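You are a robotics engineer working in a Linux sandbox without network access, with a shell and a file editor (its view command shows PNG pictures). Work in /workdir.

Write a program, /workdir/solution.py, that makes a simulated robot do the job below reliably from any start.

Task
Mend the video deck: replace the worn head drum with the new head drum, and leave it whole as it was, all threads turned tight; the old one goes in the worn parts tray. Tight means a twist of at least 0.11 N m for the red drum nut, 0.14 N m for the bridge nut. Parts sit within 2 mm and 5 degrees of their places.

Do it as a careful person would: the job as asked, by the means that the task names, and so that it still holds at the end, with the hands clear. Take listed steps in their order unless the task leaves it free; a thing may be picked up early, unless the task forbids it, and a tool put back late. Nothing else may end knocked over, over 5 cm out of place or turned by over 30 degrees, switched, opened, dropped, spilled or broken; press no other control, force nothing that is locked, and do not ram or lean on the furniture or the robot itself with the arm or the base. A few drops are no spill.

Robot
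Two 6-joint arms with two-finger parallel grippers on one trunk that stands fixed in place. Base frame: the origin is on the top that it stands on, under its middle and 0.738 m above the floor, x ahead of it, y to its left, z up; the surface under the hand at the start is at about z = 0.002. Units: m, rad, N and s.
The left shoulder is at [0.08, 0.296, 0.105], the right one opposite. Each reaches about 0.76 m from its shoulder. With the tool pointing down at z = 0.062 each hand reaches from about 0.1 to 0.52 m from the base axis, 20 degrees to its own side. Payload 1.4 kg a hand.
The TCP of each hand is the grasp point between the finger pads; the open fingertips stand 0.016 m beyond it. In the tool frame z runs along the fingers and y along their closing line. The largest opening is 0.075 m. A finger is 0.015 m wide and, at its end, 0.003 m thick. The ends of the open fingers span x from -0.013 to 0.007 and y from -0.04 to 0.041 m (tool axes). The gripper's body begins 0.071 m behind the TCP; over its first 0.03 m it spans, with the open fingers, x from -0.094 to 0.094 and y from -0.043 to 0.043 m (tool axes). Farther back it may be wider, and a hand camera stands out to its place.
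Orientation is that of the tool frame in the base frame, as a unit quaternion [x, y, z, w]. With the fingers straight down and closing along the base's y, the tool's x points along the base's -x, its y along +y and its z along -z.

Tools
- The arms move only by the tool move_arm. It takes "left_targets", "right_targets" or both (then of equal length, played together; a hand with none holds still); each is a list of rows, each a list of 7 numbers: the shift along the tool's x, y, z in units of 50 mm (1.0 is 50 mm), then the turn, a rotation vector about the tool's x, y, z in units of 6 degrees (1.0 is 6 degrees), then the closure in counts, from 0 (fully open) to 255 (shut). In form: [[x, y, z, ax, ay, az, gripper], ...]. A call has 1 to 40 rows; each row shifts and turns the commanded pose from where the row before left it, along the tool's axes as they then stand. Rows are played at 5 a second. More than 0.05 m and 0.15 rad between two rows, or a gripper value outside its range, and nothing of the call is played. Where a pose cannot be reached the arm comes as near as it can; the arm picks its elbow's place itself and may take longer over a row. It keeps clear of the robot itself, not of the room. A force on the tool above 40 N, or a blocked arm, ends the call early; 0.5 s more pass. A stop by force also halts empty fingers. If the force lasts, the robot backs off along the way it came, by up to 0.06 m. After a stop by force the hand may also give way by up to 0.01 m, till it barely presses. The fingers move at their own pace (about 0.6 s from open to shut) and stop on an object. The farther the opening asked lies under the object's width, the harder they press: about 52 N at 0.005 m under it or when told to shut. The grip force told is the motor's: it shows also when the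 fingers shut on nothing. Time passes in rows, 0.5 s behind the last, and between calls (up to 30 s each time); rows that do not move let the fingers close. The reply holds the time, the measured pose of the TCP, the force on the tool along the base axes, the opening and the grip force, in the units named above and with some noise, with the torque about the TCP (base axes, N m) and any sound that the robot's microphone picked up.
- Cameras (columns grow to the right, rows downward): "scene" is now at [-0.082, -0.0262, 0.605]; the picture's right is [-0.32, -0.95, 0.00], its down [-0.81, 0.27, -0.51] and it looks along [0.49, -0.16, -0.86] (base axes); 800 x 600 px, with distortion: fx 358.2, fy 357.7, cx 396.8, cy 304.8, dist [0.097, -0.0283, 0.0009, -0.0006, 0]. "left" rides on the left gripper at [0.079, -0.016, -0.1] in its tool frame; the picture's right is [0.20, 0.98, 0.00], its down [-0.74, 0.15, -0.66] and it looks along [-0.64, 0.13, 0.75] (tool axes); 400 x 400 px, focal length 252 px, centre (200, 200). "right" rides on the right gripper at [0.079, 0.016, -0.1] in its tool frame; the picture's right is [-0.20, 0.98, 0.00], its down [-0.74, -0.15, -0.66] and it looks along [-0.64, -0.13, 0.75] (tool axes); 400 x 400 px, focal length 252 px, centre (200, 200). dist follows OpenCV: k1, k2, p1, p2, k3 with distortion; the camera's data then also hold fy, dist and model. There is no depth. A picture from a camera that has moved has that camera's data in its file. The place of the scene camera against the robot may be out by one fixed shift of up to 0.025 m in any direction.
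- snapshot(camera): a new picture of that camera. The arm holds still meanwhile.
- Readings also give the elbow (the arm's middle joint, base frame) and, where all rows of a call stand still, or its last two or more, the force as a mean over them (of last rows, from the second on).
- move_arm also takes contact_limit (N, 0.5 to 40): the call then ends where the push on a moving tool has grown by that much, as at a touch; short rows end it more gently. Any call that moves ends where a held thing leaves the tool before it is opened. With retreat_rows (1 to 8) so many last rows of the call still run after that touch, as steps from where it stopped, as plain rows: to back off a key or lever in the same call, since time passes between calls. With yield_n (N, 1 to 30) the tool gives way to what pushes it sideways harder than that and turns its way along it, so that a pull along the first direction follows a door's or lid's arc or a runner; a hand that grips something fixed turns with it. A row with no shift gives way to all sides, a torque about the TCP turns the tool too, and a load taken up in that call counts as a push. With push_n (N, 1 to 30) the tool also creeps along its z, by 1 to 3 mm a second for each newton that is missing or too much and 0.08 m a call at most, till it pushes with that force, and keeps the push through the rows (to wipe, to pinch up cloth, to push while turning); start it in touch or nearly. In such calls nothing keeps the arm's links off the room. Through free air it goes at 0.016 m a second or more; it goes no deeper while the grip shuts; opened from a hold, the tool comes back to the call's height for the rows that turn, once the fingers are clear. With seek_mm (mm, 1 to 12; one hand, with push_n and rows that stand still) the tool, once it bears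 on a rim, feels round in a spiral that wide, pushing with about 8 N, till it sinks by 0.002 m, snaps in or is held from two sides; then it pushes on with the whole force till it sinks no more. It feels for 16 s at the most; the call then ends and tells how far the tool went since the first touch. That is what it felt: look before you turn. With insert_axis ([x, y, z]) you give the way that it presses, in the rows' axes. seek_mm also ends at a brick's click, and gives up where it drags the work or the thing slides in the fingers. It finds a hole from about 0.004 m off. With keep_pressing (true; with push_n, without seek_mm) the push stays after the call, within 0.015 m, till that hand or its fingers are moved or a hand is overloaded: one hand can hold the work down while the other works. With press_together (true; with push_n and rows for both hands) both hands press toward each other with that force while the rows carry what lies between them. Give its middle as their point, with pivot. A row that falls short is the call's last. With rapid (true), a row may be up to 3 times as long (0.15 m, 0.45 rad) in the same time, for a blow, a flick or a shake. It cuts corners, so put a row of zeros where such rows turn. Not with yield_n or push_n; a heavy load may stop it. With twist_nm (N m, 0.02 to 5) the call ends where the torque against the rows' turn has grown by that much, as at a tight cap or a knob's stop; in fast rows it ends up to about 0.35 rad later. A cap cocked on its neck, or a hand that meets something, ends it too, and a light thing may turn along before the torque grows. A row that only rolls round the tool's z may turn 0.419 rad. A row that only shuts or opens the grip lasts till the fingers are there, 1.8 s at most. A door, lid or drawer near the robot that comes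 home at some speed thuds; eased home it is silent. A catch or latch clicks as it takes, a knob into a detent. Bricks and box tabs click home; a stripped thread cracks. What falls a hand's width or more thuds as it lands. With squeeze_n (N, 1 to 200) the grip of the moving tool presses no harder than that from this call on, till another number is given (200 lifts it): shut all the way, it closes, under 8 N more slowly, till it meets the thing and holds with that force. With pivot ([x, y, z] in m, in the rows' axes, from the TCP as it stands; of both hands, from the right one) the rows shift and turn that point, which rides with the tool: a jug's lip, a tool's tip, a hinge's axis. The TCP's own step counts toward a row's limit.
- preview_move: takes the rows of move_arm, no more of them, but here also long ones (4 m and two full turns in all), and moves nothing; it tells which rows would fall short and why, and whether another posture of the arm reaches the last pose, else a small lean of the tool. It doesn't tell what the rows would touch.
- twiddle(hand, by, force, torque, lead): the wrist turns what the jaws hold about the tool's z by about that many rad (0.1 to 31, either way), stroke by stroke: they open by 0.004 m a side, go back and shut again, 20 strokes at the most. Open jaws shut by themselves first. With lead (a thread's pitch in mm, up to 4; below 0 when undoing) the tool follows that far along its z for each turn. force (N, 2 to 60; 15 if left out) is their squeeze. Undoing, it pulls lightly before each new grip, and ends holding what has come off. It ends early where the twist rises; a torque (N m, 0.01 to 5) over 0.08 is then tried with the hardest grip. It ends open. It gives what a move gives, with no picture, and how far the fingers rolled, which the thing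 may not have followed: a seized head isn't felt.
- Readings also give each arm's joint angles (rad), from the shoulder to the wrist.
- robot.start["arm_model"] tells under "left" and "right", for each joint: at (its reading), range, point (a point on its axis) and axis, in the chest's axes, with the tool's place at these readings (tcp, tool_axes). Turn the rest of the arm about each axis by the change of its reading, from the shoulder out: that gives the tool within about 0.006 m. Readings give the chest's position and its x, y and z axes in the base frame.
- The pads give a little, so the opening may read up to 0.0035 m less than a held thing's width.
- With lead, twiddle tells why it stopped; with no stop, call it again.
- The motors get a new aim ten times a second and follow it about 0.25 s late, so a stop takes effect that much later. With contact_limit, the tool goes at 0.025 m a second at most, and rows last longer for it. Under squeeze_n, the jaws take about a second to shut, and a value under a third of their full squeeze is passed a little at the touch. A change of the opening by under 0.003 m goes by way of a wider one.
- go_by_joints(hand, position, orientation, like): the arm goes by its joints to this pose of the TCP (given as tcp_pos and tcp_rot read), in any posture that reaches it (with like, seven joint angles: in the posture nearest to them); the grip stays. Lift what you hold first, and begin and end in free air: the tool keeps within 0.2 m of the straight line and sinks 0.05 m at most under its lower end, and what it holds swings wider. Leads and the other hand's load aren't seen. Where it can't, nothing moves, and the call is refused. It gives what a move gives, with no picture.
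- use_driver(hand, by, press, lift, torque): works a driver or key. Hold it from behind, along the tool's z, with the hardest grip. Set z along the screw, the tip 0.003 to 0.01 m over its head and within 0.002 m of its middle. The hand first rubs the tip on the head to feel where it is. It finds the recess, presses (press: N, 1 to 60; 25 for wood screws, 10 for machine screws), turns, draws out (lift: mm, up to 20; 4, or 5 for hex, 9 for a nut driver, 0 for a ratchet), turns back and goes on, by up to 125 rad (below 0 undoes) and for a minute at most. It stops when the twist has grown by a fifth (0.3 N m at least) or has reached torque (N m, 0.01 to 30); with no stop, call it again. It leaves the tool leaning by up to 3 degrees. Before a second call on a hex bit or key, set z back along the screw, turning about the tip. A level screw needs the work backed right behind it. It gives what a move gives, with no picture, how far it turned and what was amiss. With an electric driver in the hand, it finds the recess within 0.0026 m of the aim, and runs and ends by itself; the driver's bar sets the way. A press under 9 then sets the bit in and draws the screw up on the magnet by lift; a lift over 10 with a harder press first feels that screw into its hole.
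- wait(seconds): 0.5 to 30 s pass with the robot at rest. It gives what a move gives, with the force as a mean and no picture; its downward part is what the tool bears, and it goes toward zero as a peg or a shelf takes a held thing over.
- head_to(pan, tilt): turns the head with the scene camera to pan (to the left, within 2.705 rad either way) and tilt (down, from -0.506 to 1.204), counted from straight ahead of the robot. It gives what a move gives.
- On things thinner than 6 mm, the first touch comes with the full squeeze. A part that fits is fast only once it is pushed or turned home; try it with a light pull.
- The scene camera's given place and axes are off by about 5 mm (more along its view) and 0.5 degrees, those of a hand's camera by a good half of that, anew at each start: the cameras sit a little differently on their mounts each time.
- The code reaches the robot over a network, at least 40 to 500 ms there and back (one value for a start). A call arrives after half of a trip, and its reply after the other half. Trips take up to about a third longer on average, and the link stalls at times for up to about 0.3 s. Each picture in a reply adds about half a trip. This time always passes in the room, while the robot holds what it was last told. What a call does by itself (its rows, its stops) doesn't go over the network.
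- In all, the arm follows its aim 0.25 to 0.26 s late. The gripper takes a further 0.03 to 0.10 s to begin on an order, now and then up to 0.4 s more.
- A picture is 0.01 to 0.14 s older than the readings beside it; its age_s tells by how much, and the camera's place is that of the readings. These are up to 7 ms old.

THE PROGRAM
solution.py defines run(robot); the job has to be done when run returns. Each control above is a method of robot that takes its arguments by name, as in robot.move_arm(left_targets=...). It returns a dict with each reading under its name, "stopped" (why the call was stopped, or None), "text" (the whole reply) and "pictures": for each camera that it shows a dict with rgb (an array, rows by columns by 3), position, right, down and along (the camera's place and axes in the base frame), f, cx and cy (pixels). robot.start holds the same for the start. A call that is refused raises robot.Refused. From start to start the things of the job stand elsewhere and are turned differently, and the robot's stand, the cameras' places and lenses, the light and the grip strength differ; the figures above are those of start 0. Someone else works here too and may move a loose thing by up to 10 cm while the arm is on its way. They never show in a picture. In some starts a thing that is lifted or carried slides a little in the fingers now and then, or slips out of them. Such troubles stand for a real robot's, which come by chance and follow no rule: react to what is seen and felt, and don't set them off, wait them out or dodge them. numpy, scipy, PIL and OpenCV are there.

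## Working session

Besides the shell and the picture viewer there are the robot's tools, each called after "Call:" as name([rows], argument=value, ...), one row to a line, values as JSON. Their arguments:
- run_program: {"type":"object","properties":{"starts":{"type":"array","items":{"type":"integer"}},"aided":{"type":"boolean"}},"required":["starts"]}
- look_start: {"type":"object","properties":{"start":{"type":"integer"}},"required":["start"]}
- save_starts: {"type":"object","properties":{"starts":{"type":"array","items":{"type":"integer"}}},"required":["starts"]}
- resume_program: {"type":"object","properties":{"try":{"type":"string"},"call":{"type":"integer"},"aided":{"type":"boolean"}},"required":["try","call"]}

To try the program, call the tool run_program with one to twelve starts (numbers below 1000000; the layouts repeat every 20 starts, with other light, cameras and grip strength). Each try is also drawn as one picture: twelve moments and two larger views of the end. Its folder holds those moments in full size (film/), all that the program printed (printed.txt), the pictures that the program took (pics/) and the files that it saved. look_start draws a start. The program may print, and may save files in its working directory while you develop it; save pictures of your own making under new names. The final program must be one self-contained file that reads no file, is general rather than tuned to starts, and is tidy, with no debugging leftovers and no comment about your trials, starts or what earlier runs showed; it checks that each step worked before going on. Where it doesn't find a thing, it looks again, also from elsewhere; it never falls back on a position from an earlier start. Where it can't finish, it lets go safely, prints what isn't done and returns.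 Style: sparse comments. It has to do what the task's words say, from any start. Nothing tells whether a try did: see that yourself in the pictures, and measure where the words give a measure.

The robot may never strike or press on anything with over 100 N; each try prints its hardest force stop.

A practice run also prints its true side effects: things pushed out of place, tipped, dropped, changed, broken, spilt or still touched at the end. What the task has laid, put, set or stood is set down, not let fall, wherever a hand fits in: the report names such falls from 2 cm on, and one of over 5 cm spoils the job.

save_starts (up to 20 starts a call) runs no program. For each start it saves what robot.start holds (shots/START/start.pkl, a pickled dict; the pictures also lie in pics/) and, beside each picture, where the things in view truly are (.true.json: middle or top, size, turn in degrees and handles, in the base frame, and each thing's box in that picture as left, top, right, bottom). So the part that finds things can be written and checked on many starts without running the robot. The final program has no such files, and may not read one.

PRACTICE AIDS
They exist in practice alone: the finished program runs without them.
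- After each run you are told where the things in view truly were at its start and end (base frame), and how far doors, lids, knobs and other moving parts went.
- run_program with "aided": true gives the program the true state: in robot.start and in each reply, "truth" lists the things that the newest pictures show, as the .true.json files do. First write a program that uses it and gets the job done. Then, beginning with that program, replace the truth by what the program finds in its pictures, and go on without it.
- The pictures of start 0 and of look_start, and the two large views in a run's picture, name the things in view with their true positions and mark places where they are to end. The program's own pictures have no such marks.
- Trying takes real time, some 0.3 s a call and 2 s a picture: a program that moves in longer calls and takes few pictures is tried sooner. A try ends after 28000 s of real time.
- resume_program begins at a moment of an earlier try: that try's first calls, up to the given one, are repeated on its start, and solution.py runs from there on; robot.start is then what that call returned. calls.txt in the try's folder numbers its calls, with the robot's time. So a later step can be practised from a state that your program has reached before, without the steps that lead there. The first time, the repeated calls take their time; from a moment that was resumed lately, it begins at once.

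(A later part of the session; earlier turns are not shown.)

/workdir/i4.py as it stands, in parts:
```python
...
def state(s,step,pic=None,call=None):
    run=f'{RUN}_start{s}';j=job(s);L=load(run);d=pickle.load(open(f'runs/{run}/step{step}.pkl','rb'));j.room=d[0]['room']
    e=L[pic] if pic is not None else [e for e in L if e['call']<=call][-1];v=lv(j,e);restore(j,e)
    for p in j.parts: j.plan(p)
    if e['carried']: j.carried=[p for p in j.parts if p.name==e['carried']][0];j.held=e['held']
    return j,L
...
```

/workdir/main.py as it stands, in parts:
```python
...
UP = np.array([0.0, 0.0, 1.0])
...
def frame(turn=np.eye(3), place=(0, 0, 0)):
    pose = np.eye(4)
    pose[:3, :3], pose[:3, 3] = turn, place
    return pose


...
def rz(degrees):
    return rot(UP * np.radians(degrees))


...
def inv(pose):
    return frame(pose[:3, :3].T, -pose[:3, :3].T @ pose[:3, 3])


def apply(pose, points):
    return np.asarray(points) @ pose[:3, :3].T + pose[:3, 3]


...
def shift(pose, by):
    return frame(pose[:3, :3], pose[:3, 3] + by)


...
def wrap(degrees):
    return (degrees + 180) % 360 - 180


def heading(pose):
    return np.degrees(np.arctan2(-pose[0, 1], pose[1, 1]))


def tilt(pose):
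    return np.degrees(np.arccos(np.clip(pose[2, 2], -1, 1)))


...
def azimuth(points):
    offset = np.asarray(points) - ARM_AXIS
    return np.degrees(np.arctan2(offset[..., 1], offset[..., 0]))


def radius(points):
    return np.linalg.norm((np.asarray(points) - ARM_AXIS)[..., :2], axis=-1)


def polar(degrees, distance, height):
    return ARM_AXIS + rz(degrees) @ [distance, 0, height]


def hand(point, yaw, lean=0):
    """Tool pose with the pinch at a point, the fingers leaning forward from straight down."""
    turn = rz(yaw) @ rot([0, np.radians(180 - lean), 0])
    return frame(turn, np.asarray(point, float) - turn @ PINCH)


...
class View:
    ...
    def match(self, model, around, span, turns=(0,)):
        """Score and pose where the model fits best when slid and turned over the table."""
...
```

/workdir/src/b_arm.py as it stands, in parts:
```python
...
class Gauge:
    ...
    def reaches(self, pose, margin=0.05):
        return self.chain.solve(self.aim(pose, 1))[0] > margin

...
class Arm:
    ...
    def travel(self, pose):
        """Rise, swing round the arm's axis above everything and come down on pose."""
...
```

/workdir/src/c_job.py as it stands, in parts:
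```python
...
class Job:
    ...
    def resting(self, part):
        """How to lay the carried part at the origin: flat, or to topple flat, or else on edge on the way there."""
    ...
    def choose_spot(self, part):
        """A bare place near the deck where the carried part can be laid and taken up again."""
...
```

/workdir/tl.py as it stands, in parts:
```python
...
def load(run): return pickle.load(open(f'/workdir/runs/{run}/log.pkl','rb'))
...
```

```bash
cd /workdir; sed -n 236,262p runs/030_start1005/calls.txt | tr '\n' ';'; echo; python3 - <<'E'
import json,glob,numpy as np,cv2
fs=sorted(glob.glob('runs/030_start1005/pics/*_right.png'))[-8:]
ims=[]
for f in fs:
    j=json.load(open(f[:-4]+'.json')); print(f[-13:], {k:(np.round(v,3).tolist() if isinstance(v,list) else v) for k,v in j.items() if k in('position','along','right','down')})
    im=cv2.imread(f); cv2.putText(im,f[-13:-10],(5,20),0,0.6,(0,255,255),2); ims.append(im)
cv2.imwrite('v/a.png',np.vstack([np.hstack(ims[:4]),np.hstack(ims[4:])]))
E
```

```text
236 649.3 s snapshot;237 651.1 s move_arm;238 652.3 s move_arm;239 653.4 s move_arm;240 654.5 s move_arm;241 655.7 s move_arm;242 656.9 s move_arm;243 658.0 s move_arm;244 659.6 s move_arm;245 660.9 s move_arm;246 662.6 s move_arm;247 663.0 s snapshot;248 664.4 s move_arm;249 671.0 s move_arm;250 671.5 s snapshot;251 675.5 s move_arm;252 681.0 s move_arm;253 683.3 s move_arm;254 684.5 s move_arm;255 685.6 s move_arm;256 686.7 s move_arm;257 687.9 s move_arm;258 689.0 s move_arm;259 692.3 s move_arm;260 694.2 s wait;261 695.5 s move_arm;262 697.2 s move_arm;
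262_right.png {'position': [0.4, -0.154, 0.166], 'right': [0.897, 0.442, -0.031], 'down': [0.366, -0.699, 0.615], 'along': [0.249, -0.563, -0.788]}
272_right.png {'position': [0.153, -0.148, 0.222], 'right': [-0.68, 0.733, 0.03], 'down': [0.597, 0.529, 0.603], 'along': [0.426, 0.427, -0.797]}
274_right.png {'position': [0.177, -0.168, 0.176], 'right': [-0.893, 0.448, 0.053], 'down': [0.384, 0.692, 0.611], 'along': [0.237, 0.566, -0.79]}
285_right.png {'position': [0.177, -0.168, 0.158], 'right': [-0.895, 0.443, 0.055], 'down': [0.384, 0.701, 0.601], 'along': [0.228, 0.558, -0.798]}
289_right.png {'position': [0.503, -0.409, 0.212], 'right': [-0.963, 0.248, -0.106], 'down': [0.108, 0.715, 0.691], 'along': [0.247, 0.654, -0.715]}
306_right.png {'position': [0.502, -0.413, 0.212], 'right': [-0.963, 0.251, -0.102], 'down': [0.112, 0.713, 0.692], 'along': [0.247, 0.655, -0.714]}
312_right.png {'position': [0.593, -0.351, 0.019], 'right': [0.09, 0.983, 0.16], 'down': [0.002, -0.161, 0.987], 'along': [0.996, -0.088, -0.016]}
314_right.png {'position': [0.589, -0.351, 0.031], 'right': [0.091, 0.983, 0.161], 'down': [0.01, -0.163, 0.987], 'along': [0.996, -0.088, -0.025]}
```

View /workdir/v/a.png

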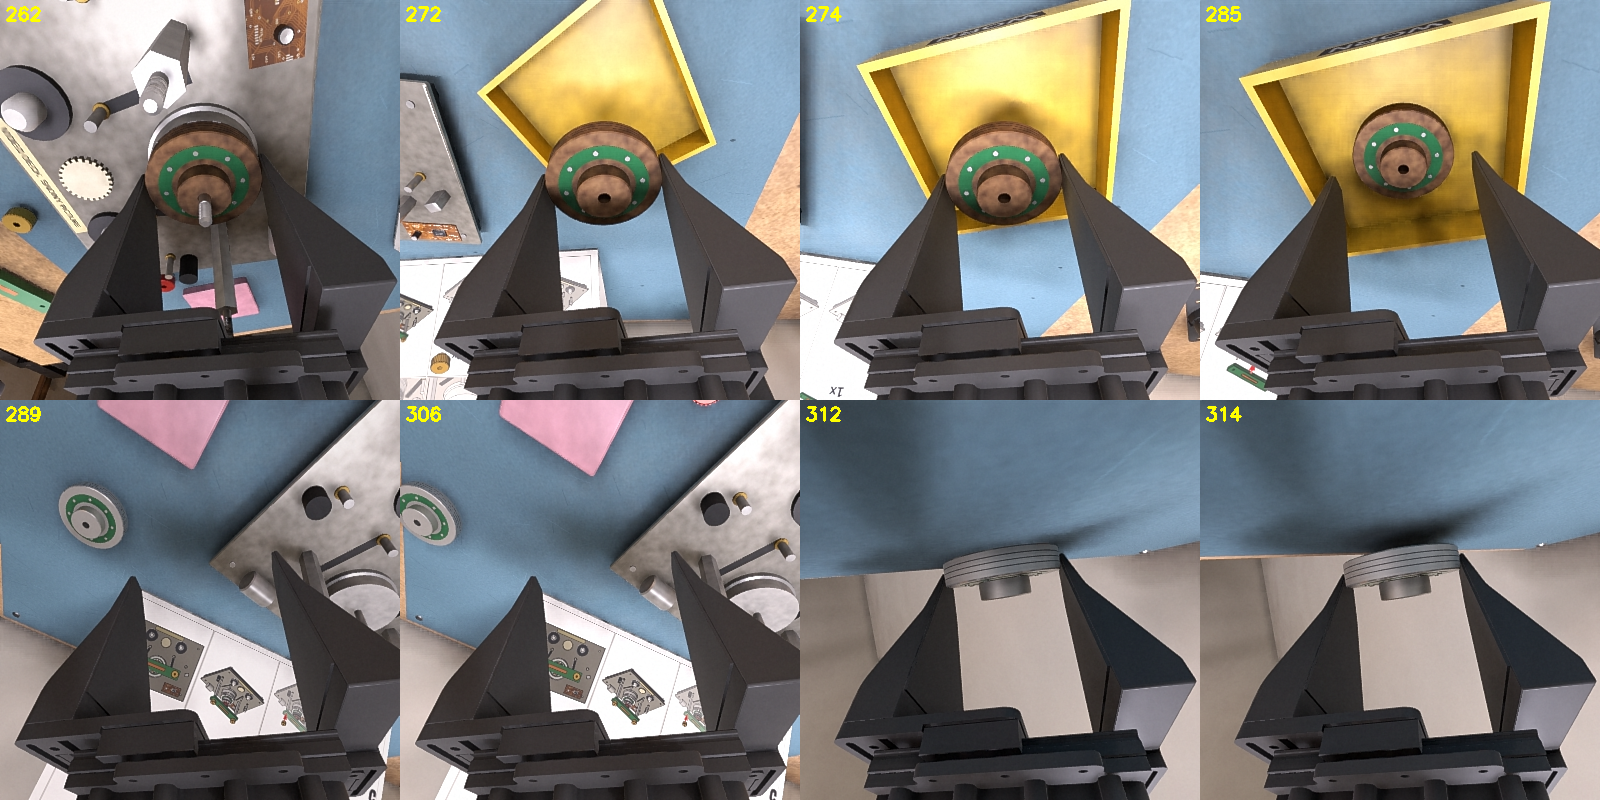

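```bash
cd /workdir; cat i4.py; cat /tmp/dry.py; ls runs/029_start85 | head -30; grep -n "pick new head" -A12 runs/029_start85/out.txt | grep -v "\[pic" | cut -c1-200 | head -30
```

```text
from h2 import *
import collections
RUN="028"
def state(s,step,pic=None,call=None):
    run=f'{RUN}_start{s}';j=job(s);L=load(run);d=pickle.load(open(f'runs/{run}/step{step}.pkl','rb'));j.room=d[0]['room']
    e=L[pic] if pic is not None else [e for e in L if e['call']<=call][-1];v=lv(j,e);restore(j,e)
    for p in j.parts: j.plan(p)
    if e['carried']: j.carried=[p for p in j.parts if p.name==e['carried']][0];j.held=e['held']
    return j,L
if __name__=='__main__':
  for s,step,call in (73,26,724),(75,26,773),(78,26,689),(76,24,675):
    j,L=state(s,step,call=call);part=j.carried
    rest=j.resting(part);spots=MAP[::3,::3].reshape(-1,3);spots=spots[(np.abs(radius(spots)-330)<110)&(j.room_at(spots)>part.width/2+10)]
    tool=rest@inv(j.held);print(s,'rest tilt',round(tilt(rest)),'tool lean',round(180-tilt(tool)),np.sign((tool[:3,2]@tool[:3,0]*0+tool[2,0])),'spots',len(spots),'maxroom',j.room_at(MAP.reshape(-1,3)).max().round())
    try: t0=time.time();p=j.choose_spot(part);print('  spot',p[:3,3],round(time.time()-t0,1))
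    except Mishap: print('  none')
    c=collections.Counter();leans=[part.lean] if tilt(rest)<=20 else [part.lean,52,-28]
    for spot in spots[::3]:
        for turn in 0,30,-30,60,-60,75,-75,90,-90:
            pose=frame(rz(azimuth(spot)+turn),spot+UP)@rest;tool=pose@inv(j.held);points=apply(tool,hand_points(part.opening))
            low=np.vstack([apply(pose,part.model[0].hull()),points[points[:,2]<22]]);tools=[tool,*(hand(spot+30*UP,azimuth(spot)+turn,l) for l in leans)]
            c[''.join('1' if x else '0' for x in (j.room_at(low).min()>9,j.gap(points).min()>12,radius(points).min()>115,*[j.arm.gauge.reaches(t,0.1) for t in tools]))]+=1
    print('  ',c.most_common(7))
import runpy,pickle,os,sys
g=runpy.run_path('/workdir/solution.py')
class R:
    class Refused(Exception): pass
    start=pickle.load(open('/workdir/shots/0/start.pkl','rb'))
    def __getattr__(s,n):
        def f(**k): raise SystemExit(f'first call {n} ok')
        return f
os.makedirs('/tmp/dry',exist_ok=True); os.chdir('/tmp/dry')
g['run'](R())
calls.txt
film
film.png
log.pkl
out.txt
pics
printed.txt
solution.py
step0.pkl
step1.pkl
step10.pkl
step11.pkl
step12.pkl
step13.pkl
step14.pkl
step2.pkl
step3.pkl
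step4.pkl
step5.pkl
step6.pkl
step7.pkl
step8.pkl
step9.pkl
701:pick new head drum
702- choose_grasp 36.0 [ 664.1 -346.5   17.2] [-180.    37.6 -169.9]
703- c453 t1042.7 n1 deck[146.1  43.7 116. ] h86.3 l10.5 lag[-0.8  1.1  6. ][-0.3 -0.5  0.3] F[-0.4, 0.0, 1.3] Mz-0.01 w75.0
704- c454 t1048.0 n21 deck[228.7 132.4  47.9] h10.4 l37.4 lag[-3.3 -0.4  4.2][-0.1  0.1  0.3] F[-12.3, 1.1, -2.3] Mz0.04 w75.0
705- c455 t1049.8 n6 deck[231.  135.5  17.2] h10.3 l38.1 lag[ 0.6 -0.5  5.3][-0.1 -0.6  0.3] F[-0.2, -0.1, 1.7] Mz-0.02 w75.0
706- correct miss [-0.5  0.4 -5.5 -0.3] trim [-0.5  0.4 -4.9 -0.3]
707- c456 t1050.7 n2 deck[231.5 134.5  14.1] h10.3 l38.1 lag[ 0.6 -1.8  7.1][-0.2 -0.6  0.5] F[-2.6, 0.0, 3.3] Mz-0.02 w75.0
708- correct miss [-0.   1.4 -2.4 -0.2] trim [-0.5  1.6 -7.  -0.5]
709- c457 t1051.5 n1 deck[230.9 135.7  13.9] h9.9 l38.0 lag[ 1.2 -1.9  9.1][-0.4 -0.5  0.4] F[1.3, -0.4, 1.8] Mz0.0 w75.0
710- correct miss [-0.6  0.3 -2.2  0.1] trim [-1.1  1.8 -9.  -0.4]
711- c458 t1052.3 n1 deck[230.8 135.8  13.7] h9.8 l38.1 lag[ 1.8 -1.9 10.8][-0.5 -0.6  0.2] F[1.0, -1.1, 2.9] Mz-0.01 w75.0
712- correct miss [-0.6  0.1 -1.9  0.3] trim [ -1.7   1.9 -10.   -0.1]
713- c459 t1053.0 n1 deck[230.8 135.8  14.1] h9.8 l38.3 lag[ 2.3 -2.  12.2][-0.5 -0.8 -0.1] F[7.1, -0.5, 4.3] Mz0.08 w75.0
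--
760:pick new head drum
761- choose_grasp 0.0 [ 516.  -373.1   21. ] [179.5  -0.5 100.1]
762- c490 t1133.0 n1 deck[174.9 -29.3  81.4] h70.6 l4.3 lag[-1.3  0.5  3. ][-0.1 -0.3  0.2] F[-1.1, 0.8, -0.3] Mz-0.01 w75.0
763- c491 t1141.7 n33 deck[162.8  -8.9  50.5] h-79.7 l1.1 lag[-0.6 -1.9  6.5][-0.3 -0.6  0.2] F[5.8, -1.4, 1.7] Mz0.02 w75.0
765- sight new head drum True [0.17, 0.33, 0.11, 0.23, 0.17, 0.27, 0.08, 0.2, 0.92] guess [ 516.7 -375.9    2.8] -> [ 516.5 -376.3    2.4] [  0.1   0.2 -79.9]
766- c493 t1142.8 n2 deck[162.   -7.8  42.6] h-79.6 l0.7 lag[-0.1 -0.3  5.1][-0.  -0.7  0.2] F[7.7, -2.4, 1.5] Mz0.03 w75.0
767- correct miss [ 0.   0.3 -5.3 -0.2] trim [ 0.   0.2 -3.7 -0.2]
768- c494 t1143.8 n2 deck[162.3  -7.3  32.6] h-79.6 l0.7 lag[ 0.5 -0.4  4.8][-0.1 -0.6  0.4] F[1.1, 0.2, 0.6] Mz0.01 w75.0
769- correct miss [-0.5  0.2 -1.3 -0.2] trim [-0.4  0.4 -4.6 -0.3]
770- c495 t1145.1 n4 deck[163.1  -7.5  14.8] h-79.8 l0.6 lag[ 1.1 -1.4  8. ][-0.  -0.5  0.4] F[1.2, 0.3, 2.7] Mz0.0 w75.0
771- correct miss [-0.8  1.  -3.5 -0.1] trim [-1.1  1.2 -7.7 -0.4]
772- c496 t1145.9 n1 deck[162.8  -7.2  14.4] h-79.8 l0.8 lag[ 1.9 -1.8 10.6][-0.1 -0.8  0.4] F[5.5, -2.0, 5.9] Mz-0.02 w75.0
--
818:pick new head drum
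819- choose_grasp 0.0 [ 452.8 -453.7   22.8] [179.7   0.7 158.8]
820- c524 t1174.3 n1 deck[ 185.6 -103.2   74.7] h-20.9 l2.2 lag[-1.   1.9 -0.3][-0.1 -0.2  0.5] F[-2.3, 0.4, -1.0] Mz-0.02 w75.0
```

View /workdir/runs/030_start1008/film.png

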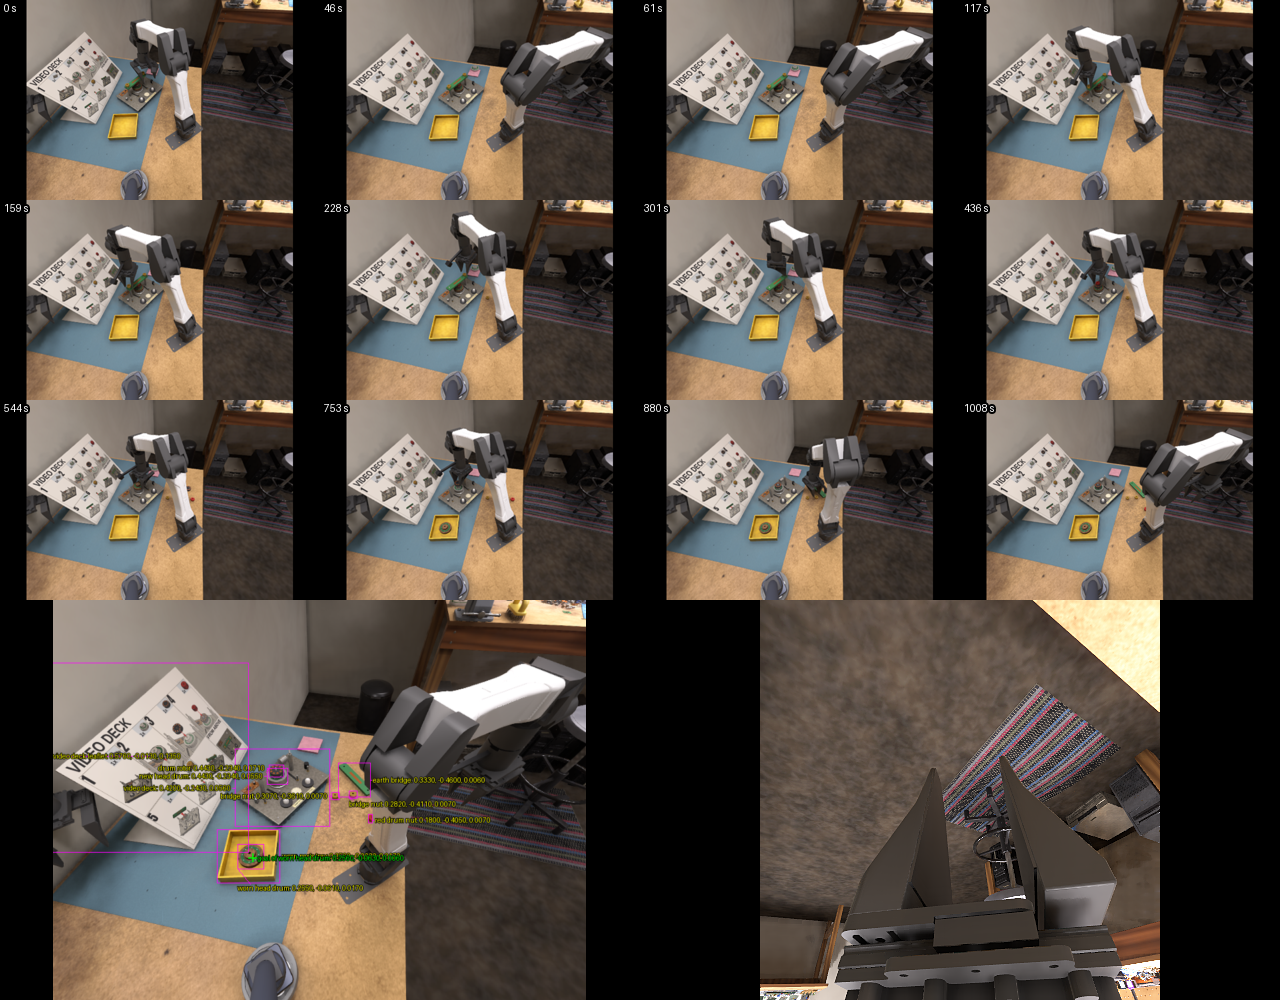

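```bash
cd /workdir; python3 - <<'E'
import json,glob,numpy as np,cv2
fs=sorted(glob.glob('runs/030_start1008/pics/*_right.png'))
print([f[-13:-10] for f in fs])
fs=fs[-24:]
ims=[]
for f in fs:
    j=json.load(open(f[:-4]+'.json')); print(f[-13:-10], {k:(np.round(v,3).tolist() if isinstance(v,list) else v) for k,v in j.items() if k in('position','along')})
    im=cv2.resize(cv2.imread(f)[:320],(300,240)); cv2.putText(im,f[-13:-10],(5,20),0,0.6,(0,255,255),2); ims.append(im)
cv2.imwrite('v/a.png',np.vstack([np.hstack(ims[k:k+6]) for k in range(0,24,6)]))
E
```

```text
['000', '002', '009', '011', '014', '016', '019', '021', '028', '030', '038', '046', '050', '052', '085', '087', '099', '102', '105', '132', '134', '146', '149', '151', '154', '161', '171', '175', '177', '205', '208', '219', '222', '224', '228', '235', '246', '249', '251', '255', '265', '267', '277', '281', '287', '289', '299', '302', '304', '306', '308', '311', '313', '315', '318', '322', '324', '326', '328', '339', '342', '345', '348', '350', '352', '354', '356', '358', '360', '362', '384', '387', '390', '393', '395', '397', '399', '401', '403', '405', '407', '423', '426', '429', '436', '438', '443', '446', '453', '460', '467', '475', '479', '486', '493', '500', '508', '511', '515', '518', '521', '528', '531', '535', '538', '541', '548', '551', '554', '558', '565', '572', '579']
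460 {'position': [0.217, -0.366, 0.113], 'along': [0.577, -0.372, -0.727]}
467 {'position': [0.217, -0.366, 0.113], 'along': [0.577, -0.372, -0.727]}
475 {'position': [0.224, -0.361, 0.182], 'along': [0.543, -0.42, -0.728]}
479 {'position': [0.27, -0.33, 0.14], 'along': [0.119, -0.686, -0.718]}
486 {'position': [0.266, -0.333, 0.111], 'along': [0.132, -0.68, -0.721]}
493 {'position': [0.264, -0.337, 0.114], 'along': [0.143, -0.66, -0.738]}
500 {'position': [0.263, -0.339, 0.115], 'along': [0.149, -0.652, -0.744]}
508 {'position': [0.219, -0.366, 0.182], 'along': [0.523, -0.445, -0.727]}
511 {'position': [0.24, -0.484, 0.152], 'along': [0.346, 0.528, -0.775]}
515 {'position': [0.2, -0.392, 0.144], 'along': [0.657, -0.152, -0.738]}
518 {'position': [0.282, -0.33, 0.138], 'along': [0.004, -0.696, -0.718]}
521 {'position': [0.227, -0.478, 0.154], 'along': [0.438, 0.462, -0.771]}
528 {'position': [0.213, -0.358, 0.181], 'along': [0.543, -0.423, -0.726]}
531 {'position': [0.255, -0.49, 0.15], 'along': [0.241, 0.577, -0.781]}
535 {'position': [0.201, -0.376, 0.142], 'along': [0.626, -0.264, -0.734]}
538 {'position': [0.297, -0.332, 0.138], 'along': [-0.11, -0.686, -0.719]}
541 {'position': [0.224, -0.479, 0.151], 'along': [0.439, 0.46, -0.772]}
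548 {'position': [0.214, -0.357, 0.181], 'along': [0.543, -0.425, -0.724]}
551 {'position': [0.254, -0.49, 0.15], 'along': [0.241, 0.577, -0.781]}
554 {'position': [0.202, -0.376, 0.142], 'along': [0.629, -0.262, -0.732]}
558 {'position': [0.23, -0.347, 0.143], 'along': [0.666, -0.153, -0.73]}
565 {'position': [0.226, -0.346, 0.112], 'along': [0.677, -0.153, -0.72]}
572 {'position': [0.226, -0.346, 0.112], 'along': [0.676, -0.154, -0.72]}
579 {'position': [0.224, -0.345, 0.111], 'along': [0.686, -0.158, -0.71]}
```

View /workdir/v/a.png

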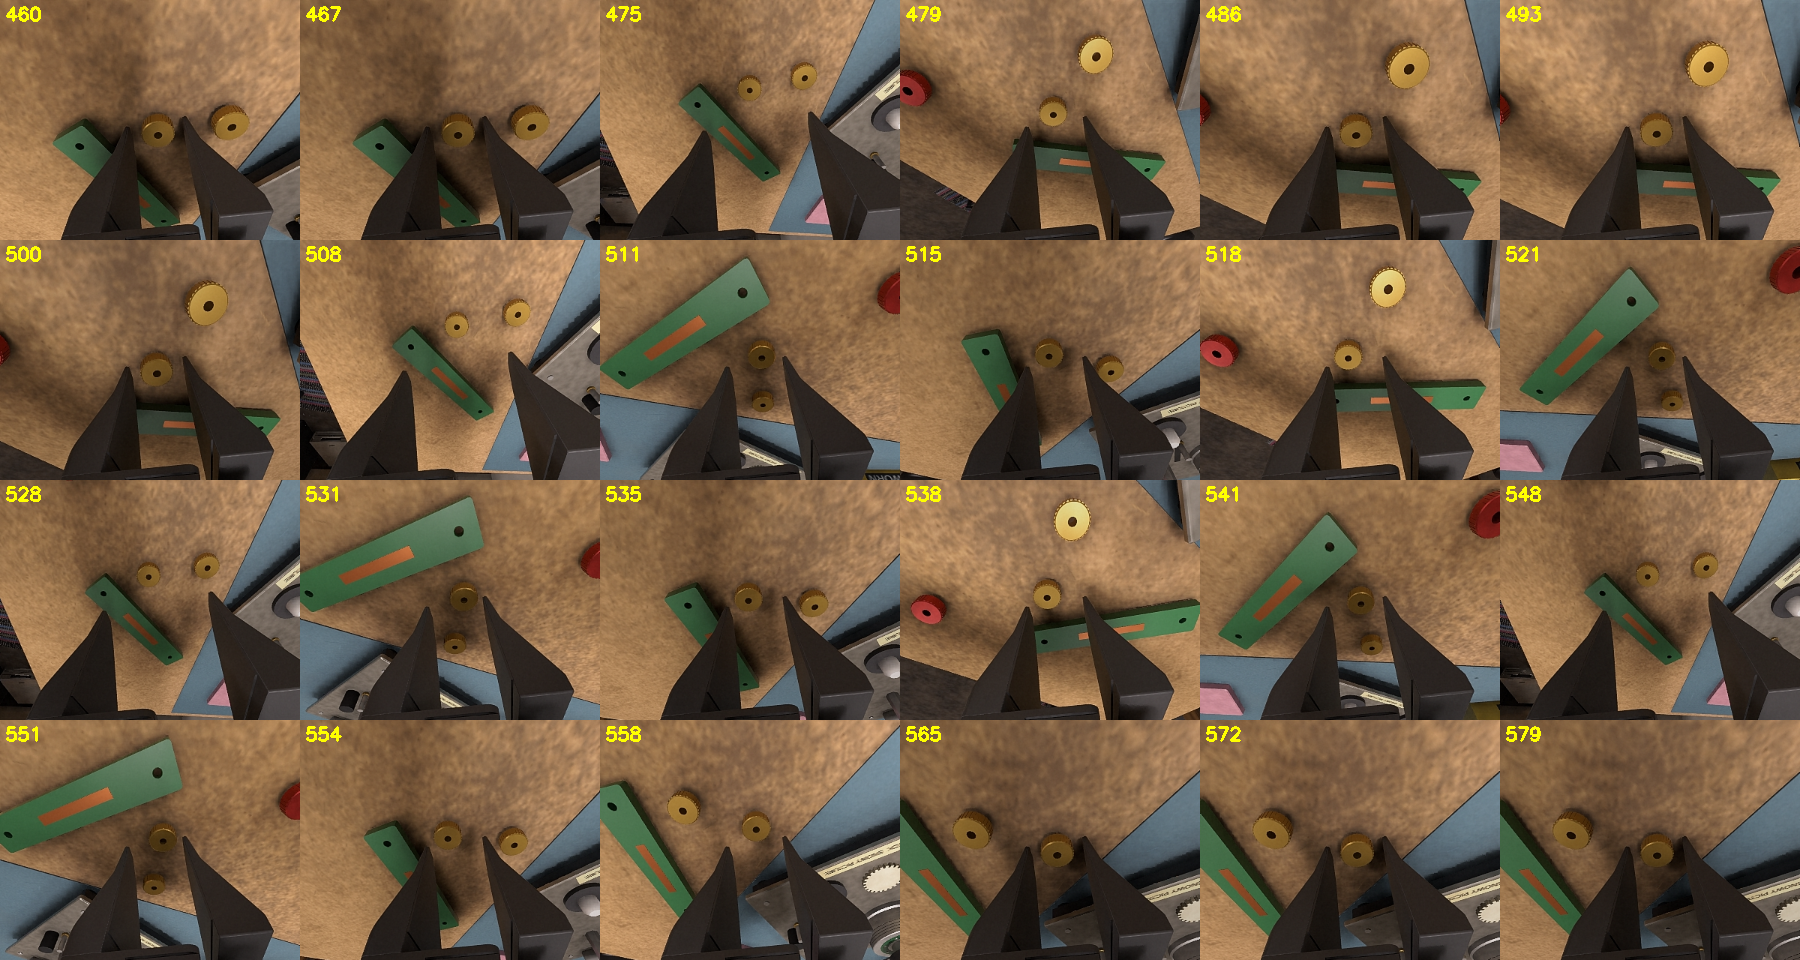

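```bash
cd /workdir; cat > fm.py <<'E'
import json,glob,numpy as np,cv2,sys
run,a,b=sys.argv[1],int(sys.argv[2]),int(sys.argv[3])
fs=[f for f in sorted(glob.glob(f'runs/{run}/pics/*_right.png')) if a<=int(f[-13:-10])<=b][:30]
ims=[]
for f in fs:
    im=cv2.resize(cv2.imread(f)[:320],(300,240)); cv2.putText(im,f[-13:-10],(5,20),0,0.6,(0,255,255),2); ims.append(im)
ims+=[0*ims[0]]*(-len(ims)%6)
cv2.imwrite('v/a.png',np.vstack([np.hstack(ims[k:k+6]) for k in range(0,len(ims),6)]))
E
python3 fm.py 030_start1008 205 255; cp v/a.png v/b.png; python3 fm.py 030_start1008 384 453; python3 -c "
import cv2,numpy as np
a,b=cv2.imread('v/a.png'),cv2.imread('v/b.png');cv2.imwrite('v/a.png',np.vstack([b,a]))"; cat h2.py
```

```text
from tl import *
import re,sys
def restore(j,e):
    for t,(p,s,f) in zip(j.parts+[j.tray,j.leaflet],e['things']): t.pose,t.seated,t.fallen=p,s,f
def picks(run):
    "first look of each pick of a fallen part"
    name=None;L=open(f'runs/{run}/out.txt').read().split('\n')
    for i,l in enumerate(L):
        m=re.match(r'\s*pick (.*)',l)
        if m and 'HUNT' in L[i-1]:
            for n in L[i+1:i+6]:
                k=re.match(r'\s*\[pic (\d+)',n)
                if k: yield m[1].strip(),int(k[1]);break
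if __name__=='__main__':
    ims=[]
    for d in sorted(glob.glob(f'runs/{sys.argv[1]}_*')):
        run=d[5:];s=int(run.split('start')[1]);j=job(s);L=load(run)
        for name,k in picks(run):
            e=L[k];v=lv(j,e);restore(j,e);part=[p for p in j.parts if p.name==name][0]
            g=part.pose;f=v.track(part.model,g,part.spread(5,.3),(9,5,3,2))
            f2=v.track(part.model,v.match(part.model,g,10)[1],part.spread(5,.3),(5,3,2))
            print(s,name[-8:],k,f't{tilt(g):.0f} {f.share:.2f}',(f.pose-g)[:3,3],f'{f2.share:.2f}',(f2.pose-g)[:3,3])
            if f.share<.7:
                im=draw(v,[(part.model,f.pose)],3);c=(v.pixels(apply(g,part.middle))*3).astype(int).clip(150,1050)
                im=im[c[1]-150:c[1]+150,c[0]-150:c[0]+150].copy();cv2.putText(im,f'{s} {k} {f.share:.2f}',(5,290),0,.7,(0,255,255),2);ims.append(im)
    cv2.imwrite('v/a.png',grid(ims[:24],6))
```

View /workdir/v/a.png

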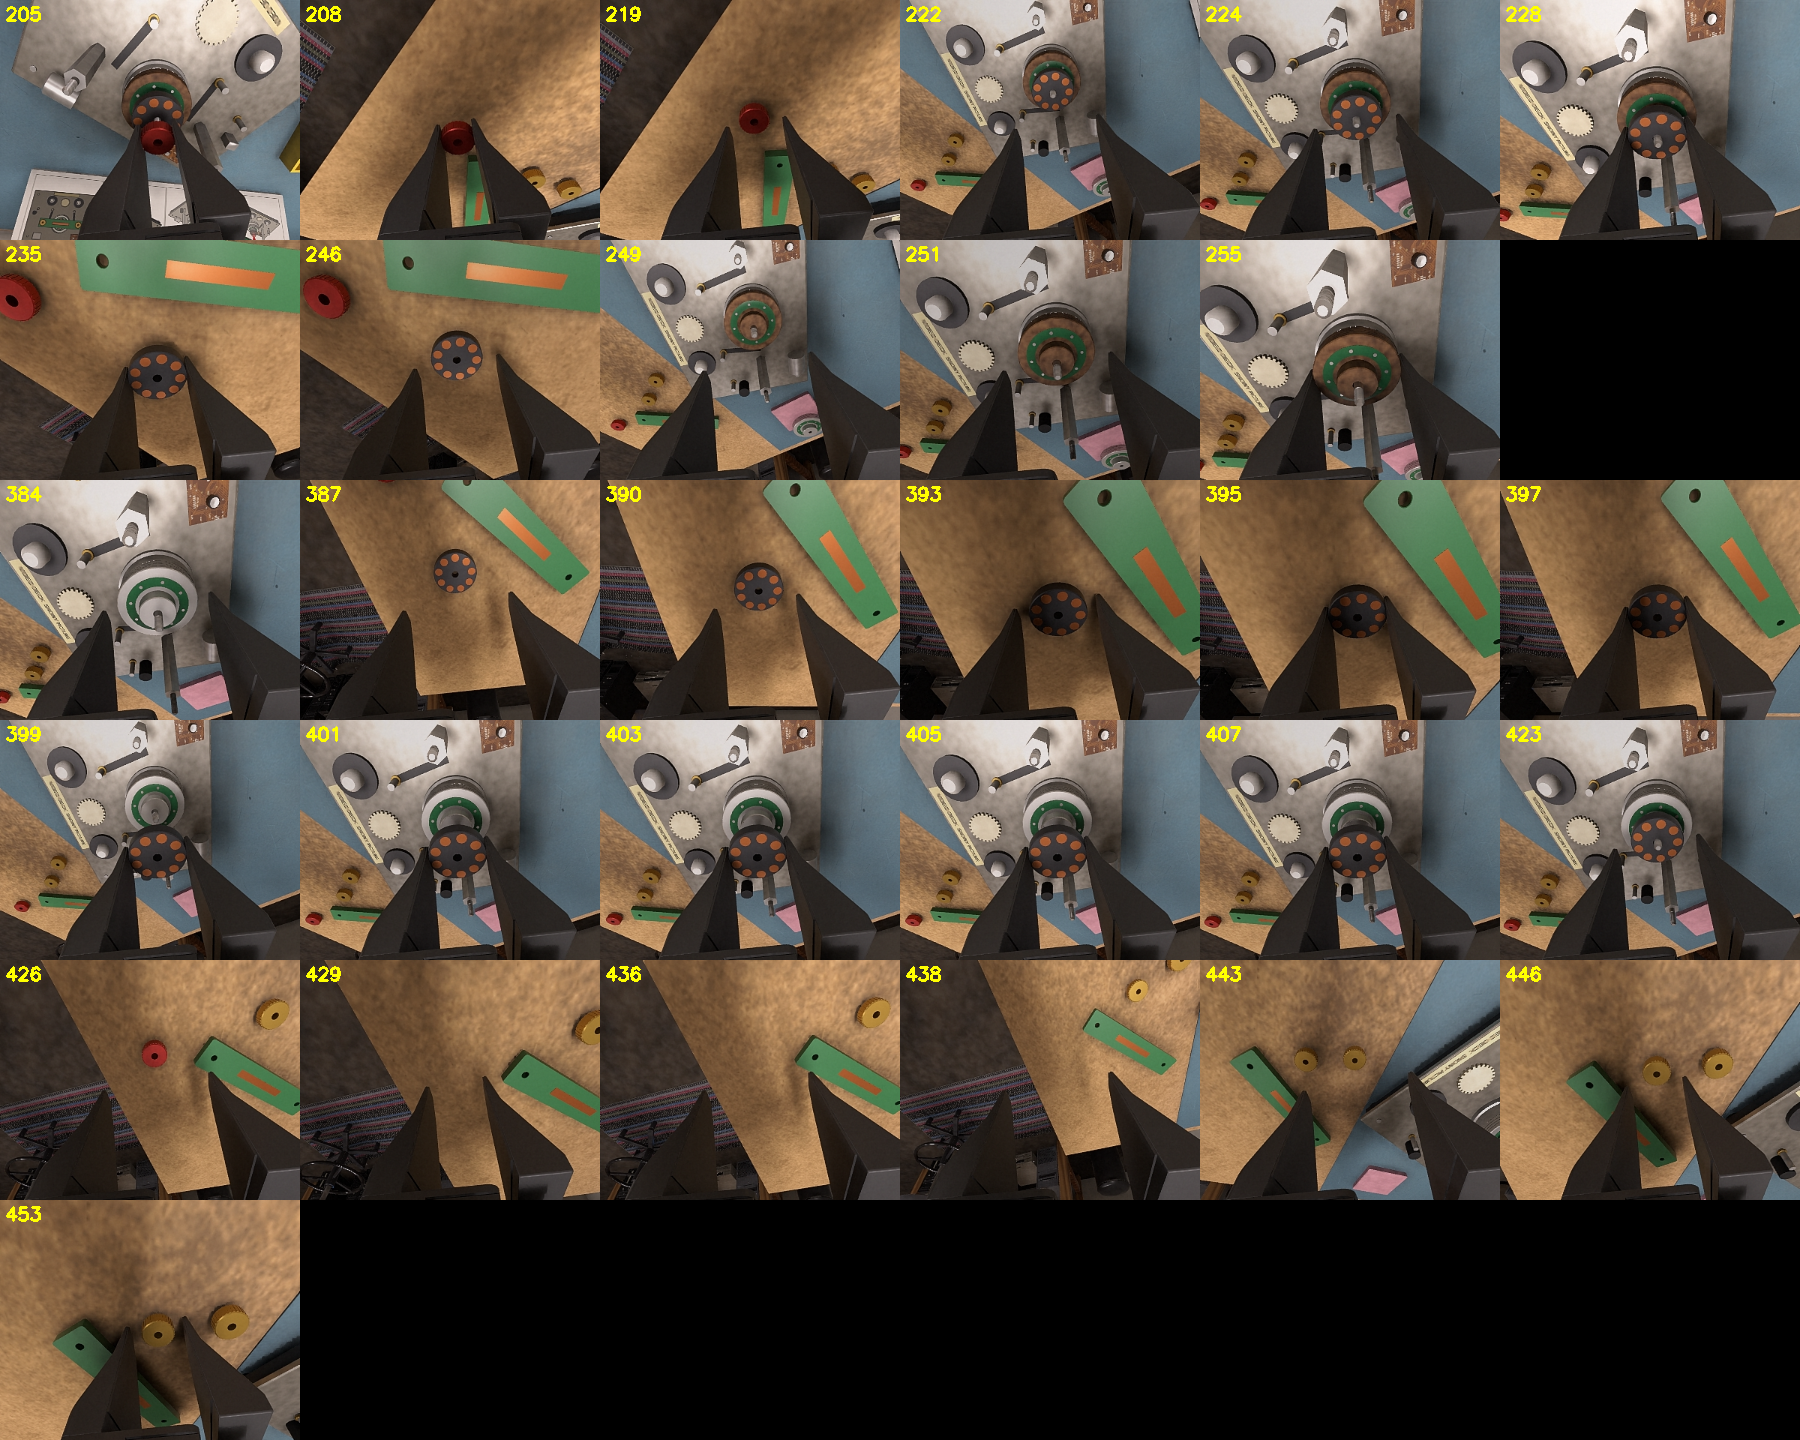

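```bash
cd /workdir; cat tl.py; export OMP_NUM_THREADS=1; cat > k4.py <<'E'
import i4
from i4 import *
i4.RUN='029'
j,L=state(85,8,call=450);arm=j.arm;part=j.new
print(np.degrees(arm.gauge.chain.low),np.degrees(arm.gauge.chain.high))
for lean in 0,20,40,50,57,65:
    print('lean',lean)
    for h in 20,100,155,250:
        print(h,''.join('#' if arm.gauge.reaches(hand(polar(-25,r,h),-25,lean),0.04) else '.' for r in range(100,760,20)), ''.join('#' if arm.gauge.reaches(hand(polar(-25,r,h),-25+60,lean),0.04) else '.' for r in range(100,760,20)),''.join('#' if arm.gauge.reaches(hand(polar(-25,r,h),-25+90,lean),0.04) else '.' for r in range(100,760,20)))
E
python3 k4.py
```

```text
from main import *
import pickle,json,glob,time
np.set_printoptions(precision=2,suppress=True,linewidth=200)
class R: pass
def job(start=0):
    r=R();r.start=pickle.load(open(f'shots/{start%20}/start.pkl','rb'));return Job(r)
def load(run): return pickle.load(open(f'/workdir/runs/{run}/log.pkl','rb'))
def truth(s):
    t=json.load(open(f'shots/{s%20}/pics/000_scene.true.json'));t=t if isinstance(t,list) else t['things']
    return {x['name']:(np.array(x['centre'])*1000,x) for x in t if 'centre' in x}
def lv(j,e):
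    if e['cam']=='scene': return View(e['pic'])
    a=j.arm;a.gauge.state=e['state'].copy();a.mount=e['mount'];a.camera=e['camera'];a.reading=dict(a.reading,right_opening=e['width']/1000)
    a.call=lambda *x,**k:{'pictures':{'right':e['pic']}}
    return a.look()
def grid(ims,n):
    ims=list(ims)+[0*ims[0]]*(-len(ims)%n);return np.vstack([np.hstack(ims[i:i+n]) for i in range(0,len(ims),n)])
def draw(view,items,k=2):
    im=cv2.resize(np.ascontiguousarray(view.image[...,::-1]).astype(np.uint8),None,fx=k,fy=k,interpolation=cv2.INTER_CUBIC)
    for model,pose in items:
        e,px,n=view.project(model,pose)
        for p,f in zip(px,view.sample(view.free,px)):
            if np.abs(p).max()<5000: cv2.circle(im,tuple(np.rint((p+.5)*k-.5).astype(int).tolist()),1,(255,0,255) if f else (255,255,0),-1)
    return im
[-148.  -88.    2.  -88.    2. -118.] [173. 118. 175.  88. 178. 118.]
lean 0
20 ##################............... ###################.............. ####################.............
100 ###############.................. ###############.................. .###############.................
155 ................................. ................................. .................................
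250 ................................. ................................. .................................
lean 20
20 #######################.......... ######################........... ####################.............
100 #####################............ ###################.............. ..##############.................
155 .##################.............. ....############................. .................................
250 ................................. ................................. .................................
lean 40
20 .##########################...... ########################......... .......############..............
100 ##########################....... ..####################........... ........####.....................
155 ########################......... .....###############............. .................................
250 ..###################............ ................................. .................................
lean 50
20 ...##########################.... ...######################........ ..............###................
100 .###########################..... ...####################.......... .................................
155 ###########################...... ......################........... .................................
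250 ########################......... ................................. .................................
lean 57
20 ........#######################.. ....#####################........ .................................
100 ...###########################... ....####################......... .................................
155 #############################.... ......#################.......... .................................
250 #.########################....... .............#####............... .................................
lean 65
20 ...........#####################. ......####################....... .................................
100 .....##########################.. ......###################........ .................................
155 ...###########################... .......#################......... .................................
250 ##.#########################..... ............########............. .................................
```

```bash
cd /workdir; export OMP_NUM_THREADS=1; grep -c "out of reach" runs/02[5-9]*/out.txt | grep -v ":0"; cat > k5.py <<'E'
import i4
from i4 import *
i4.RUN='029'
for s,step in (85,8),(83,8),(88,8):
  j,L=state(s,step,call=440);arm=j.arm;part=j.new;arm.play=lambda *a,**k:None
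  for lean in 39,45,51,54,57,60:
    pose=frame(rz(-5),[725,-360,0]);tool=hand(apply(pose,[0,0,10]),-5,lean)
    j.carried=part;j.held=inv(tool)@pose;arm.goal=shift(tool,30*UP);arm.command=arm.goal
    rest=j.resting(part)
    try:
        p=j.choose_spot(part);t=p@inv(j.held)
        print(s,lean,'rest tilt',round(tilt(rest)),'spot r',radius(p[:3,3]).round(),'az',azimuth(p[:3,3]).round(),'turn',round(wrap(heading(t)-azimuth(p[:3,3]))),end=' ')
        arm.travel(shift(t,16*UP));print('ok')
    except Mishap as e: print(e)
E
python3 k5.py; python3 - <<'E'
import re,glob,numpy as np
for f in sorted(glob.glob('/workdir/runs/02[37]*/out.txt')):
    r=[]
    for l in open(f):
        m=re.match(r'\s*choose_spot \[(.*?)\]',l)
        if m: p=np.array(m[1].split(),float); r.append(int(np.hypot(p[0]-60,p[1]+300)))
    print(f[14:25],r)
E
```

```text
runs/028_start74/out.txt:2
runs/029_start84/out.txt:4
runs/029_start86/out.txt:2
85 39 rest tilt 0 spot r 426.0 az -22.0 turn 75 ok
85 45 rest tilt 0 spot r 426.0 az -22.0 turn 75 ok
85 51 rest tilt 7 spot r 425.0 az -22.0 turn 75 ok
85 54 rest tilt 6 spot r 425.0 az -22.0 turn 75 ok
85 57 rest tilt 9 spot r 425.0 az -22.0 turn 75 ok
85 60 rest tilt 12 spot r 422.0 az -21.0 turn 90 ok
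83 39 rest tilt 0 spot r 333.0 az -43.0 turn -60 ok
83 45 rest tilt 0 spot r 333.0 az -43.0 turn -60 ok
83 51 rest tilt 7 spot r 333.0 az -43.0 turn -60 ok
83 54 rest tilt 6 spot r 333.0 az -43.0 turn -60 ok
83 57 rest tilt 9 spot r 333.0 az -43.0 turn -60 ok
83 60 rest tilt 12 spot r 333.0 az -43.0 turn -60 ok
88 39 rest tilt 0 spot r 432.0 az -29.0 turn 30 ok
88 45 rest tilt 0 spot r 346.0 az -45.0 turn 30 ok
88 51 rest tilt 7 spot r 433.0 az -32.0 turn 30 ok
88 54 rest tilt 6 spot r 345.0 az -45.0 turn 30 ok
88 57 rest tilt 9 spot r 433.0 az -32.0 turn 30 ok
88 60 rest tilt 12 spot r 345.0 az -45.0 turn 30 ok
023_start41 [243, 243, 234, 243, 237, 237, 307, 238, 238]
023_start42 [230, 230, 230, 269, 269, 373, 377, 388, 392, 236]
023_start43 [249, 258, 300, 258, 269, 262, 247, 259]
023_start44 [275, 288, 235, 355, 360, 235, 286, 286, 405, 436, 413, 333, 333, 264, 406]
023_start45 [286, 293, 255, 259, 311, 342, 410, 422, 358, 437, 422]
023_start47 [247, 238, 252, 247, 242, 310, 431, 267, 273]
023_start48 [247, 247, 393, 238, 247, 260, 260, 256, 256]
023_start50 [247, 247, 257, 250, 255, 259, 259, 276]
023_start51 [270, 270, 359, 315, 334, 325, 270, 270, 315, 317, 317, 251]
023_start53 [247, 235, 239, 247, 242, 247, 247, 245]
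023_start55 [304, 343, 271, 311, 311, 379, 390, 398, 410, 391, 393, 410, 391, 393, 282]
023_start56 [258, 258, 232, 258, 222, 231, 231]
027_start60 [267, 337, 245, 322, 382]
027_start61 [243, 283, 237, 347, 313]
027_start62 [222, 225, 289, 373, 432]
027_start63 [258, 235, 299, 232, 321, 406]
027_start64 [275, 251, 293, 331, 408]
027_start65 [284, 263, 306, 342, 410, 270]
027_start66 []
027_start67 [247, 247, 382, 277, 408, 333]
027_start68 [258, 235, 299, 232, 327, 396]
027_start69 [247, 337, 270, 401, 402, 376]
027_start70 [238, 287, 263, 353, 340]
027_start76 []
```

```bash
cd /workdir; for r in 028_start74 029_start84 029_start86; do echo $r; grep -B4 "out of reach" runs/$r/out.txt | grep -v "\[pic" | sed -E 's/^ +//; s/ +/ /g' | cut -c1-230; done; python3 - <<'E'
import json,glob,numpy as np,cv2
for s in 1004,1009:
    fs=sorted(glob.glob(f'runs/030_start{s}/pics/*_right.png'))
    print(s,[f[-13:-10] for f in fs][36:56])
E
```

```text
028_start74
correct miss [-0.8 0.4 -3.7 0.5] trim [-0.4 1.5 -4.8 0.8]
c402 t961.5 n4 deck[ 78.9 -108.7 34.4] h-37.0 l30.9 lag[ 8.1 -2.8 27. ][-0.6 -3. -0.7] F[-3.1, 0.3, 11.0] Mz0.06 w41.0
!! MISHAP something keeps the fingers from the bridge call 402
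recover
>> right hand out of reach, approached as far as the arm can: row 1 (row 1: the arm can't take that pose from this posture; short by 0.0 m and 0.052 rad)
c404 t964.5 n1 deck[ 79.7 -108.8 36.2] h-36.9 l31.2 lag[0. 0. 0.][0. 0. 0.] F[1.0, 0.3, 0.5] Mz0.0 w55.2
!! MISHAP the arm stopped: out of reach call 404
029_start84
c450 t1411.4 n19 deck[-185.7 45. 98.6] h121.9 l1.0 lag[6.9 0.2 4.6][ 0.6 -0.9 -1.5] F[1.5, 5.0, 2.5] Mz-0.08 w74.9
tumbled drum nut wide False [326.3 -51.4 15.9] t106 s0.42 m14 | [326.4 -51.7 16.4] t75 s0.44 m12 | [322.6 -54.8 22.1] t99 s0.40 m10 | [316.9 -64.2 23.9] t99 s0.38 m5
survey 165 70 0
>> right hand out of reach, approached as far as the arm can: row 32 (row 32: the arm would meet the robot's body; short by 0.003 m and 0.017 rad)
c452 t1420.8 n34 deck[-401.3 -146.3 163.5] h4.2 l0.1 lag[0. 0. 0.][0. 0. 0.] F[1.2, 3.9, 3.0] Mz0.05 w74.9
!! MISHAP the arm stopped: out of reach call 452
--
c650 t2042.1 n19 deck[-189. 43.3 97.2] h122.7 l0.7 lag[2.9 0.4 4.1][ 0.6 -0.4 -0.8] F[1.8, 1.1, 2.4] Mz0.0 w74.9
tumbled drum nut wide False [322.8 -54.8 24. ] t74 s0.52 m25 | [315.3 -54.6 39.4] t64 s0.36 m20 | [322. -55. 26.1] t104 s0.37 m13 | [322.3 -54.5 23.3] t100 s0.38 m12
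survey 165 70 0
>> right hand out of reach, approached as far as the arm can: row 32 (row 32: the arm would meet the robot's body; short by 0.004 m and 0.035 rad)
c652 t2051.4 n34 deck[-401.6 -149.4 164.9] h5.0 l0.2 lag[0. 0. 0.][0. 0. 0.] F[1.8, 4.7, 3.1] Mz0.1 w74.9
!! MISHAP the arm stopped: out of reach call 652
029_start86
c765 t1561.7 n1 deck[ 68. 28.5 111.9] h13.4 l4.6 lag[ 5. -0.1 2.1][-0. -1.6 1.4] F[-1.0, -1.5, 0.1] Mz0.19 w20.7
c766 t1562.5 n1 deck[ 67.8 27.9 111.6] h10.1 l4.3 lag[ 4.6 -0.3 1.8][-0.1 -1.3 2.1] F[-7.4, -1.2, 0.0] Mz0.31 w20.7
c767 t1563.3 n1 deck[ 68.1 27.4 111.8] h6.5 l4.4 lag[ 4.4 -1. 2. ][-0.3 -1.4 2.4] F[3.6, 1.0, 0.4] Mz0.46 w20.7
check_seated second bridge nut
>> right hand out of reach, approached as far as the arm can: row 1 (row 1: the arm can't take that pose from this posture; short by 0.0 m and 0.052 rad)
c768 t1565.1 n1 deck[ 67.8 28. 111.8] h6.6 l4.4 lag[0. 0. 0.][0. 0. 0.] F[0.2, -0.3, 0.6] Mz-0.01 w36.7
!! MISHAP the arm stopped: out of reach call 768
1004 ['236', '246', '250', '252', '258', '267', '269', '271', '273', '279', '281', '291', '294', '298', '303', '305', '307', '309', '311', '313']
1009 ['249', '260', '264', '266', '270', '279', '281', '283', '286', '291', '293', '295', '307', '310', '317', '319', '321', '331', '334', '338']
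```

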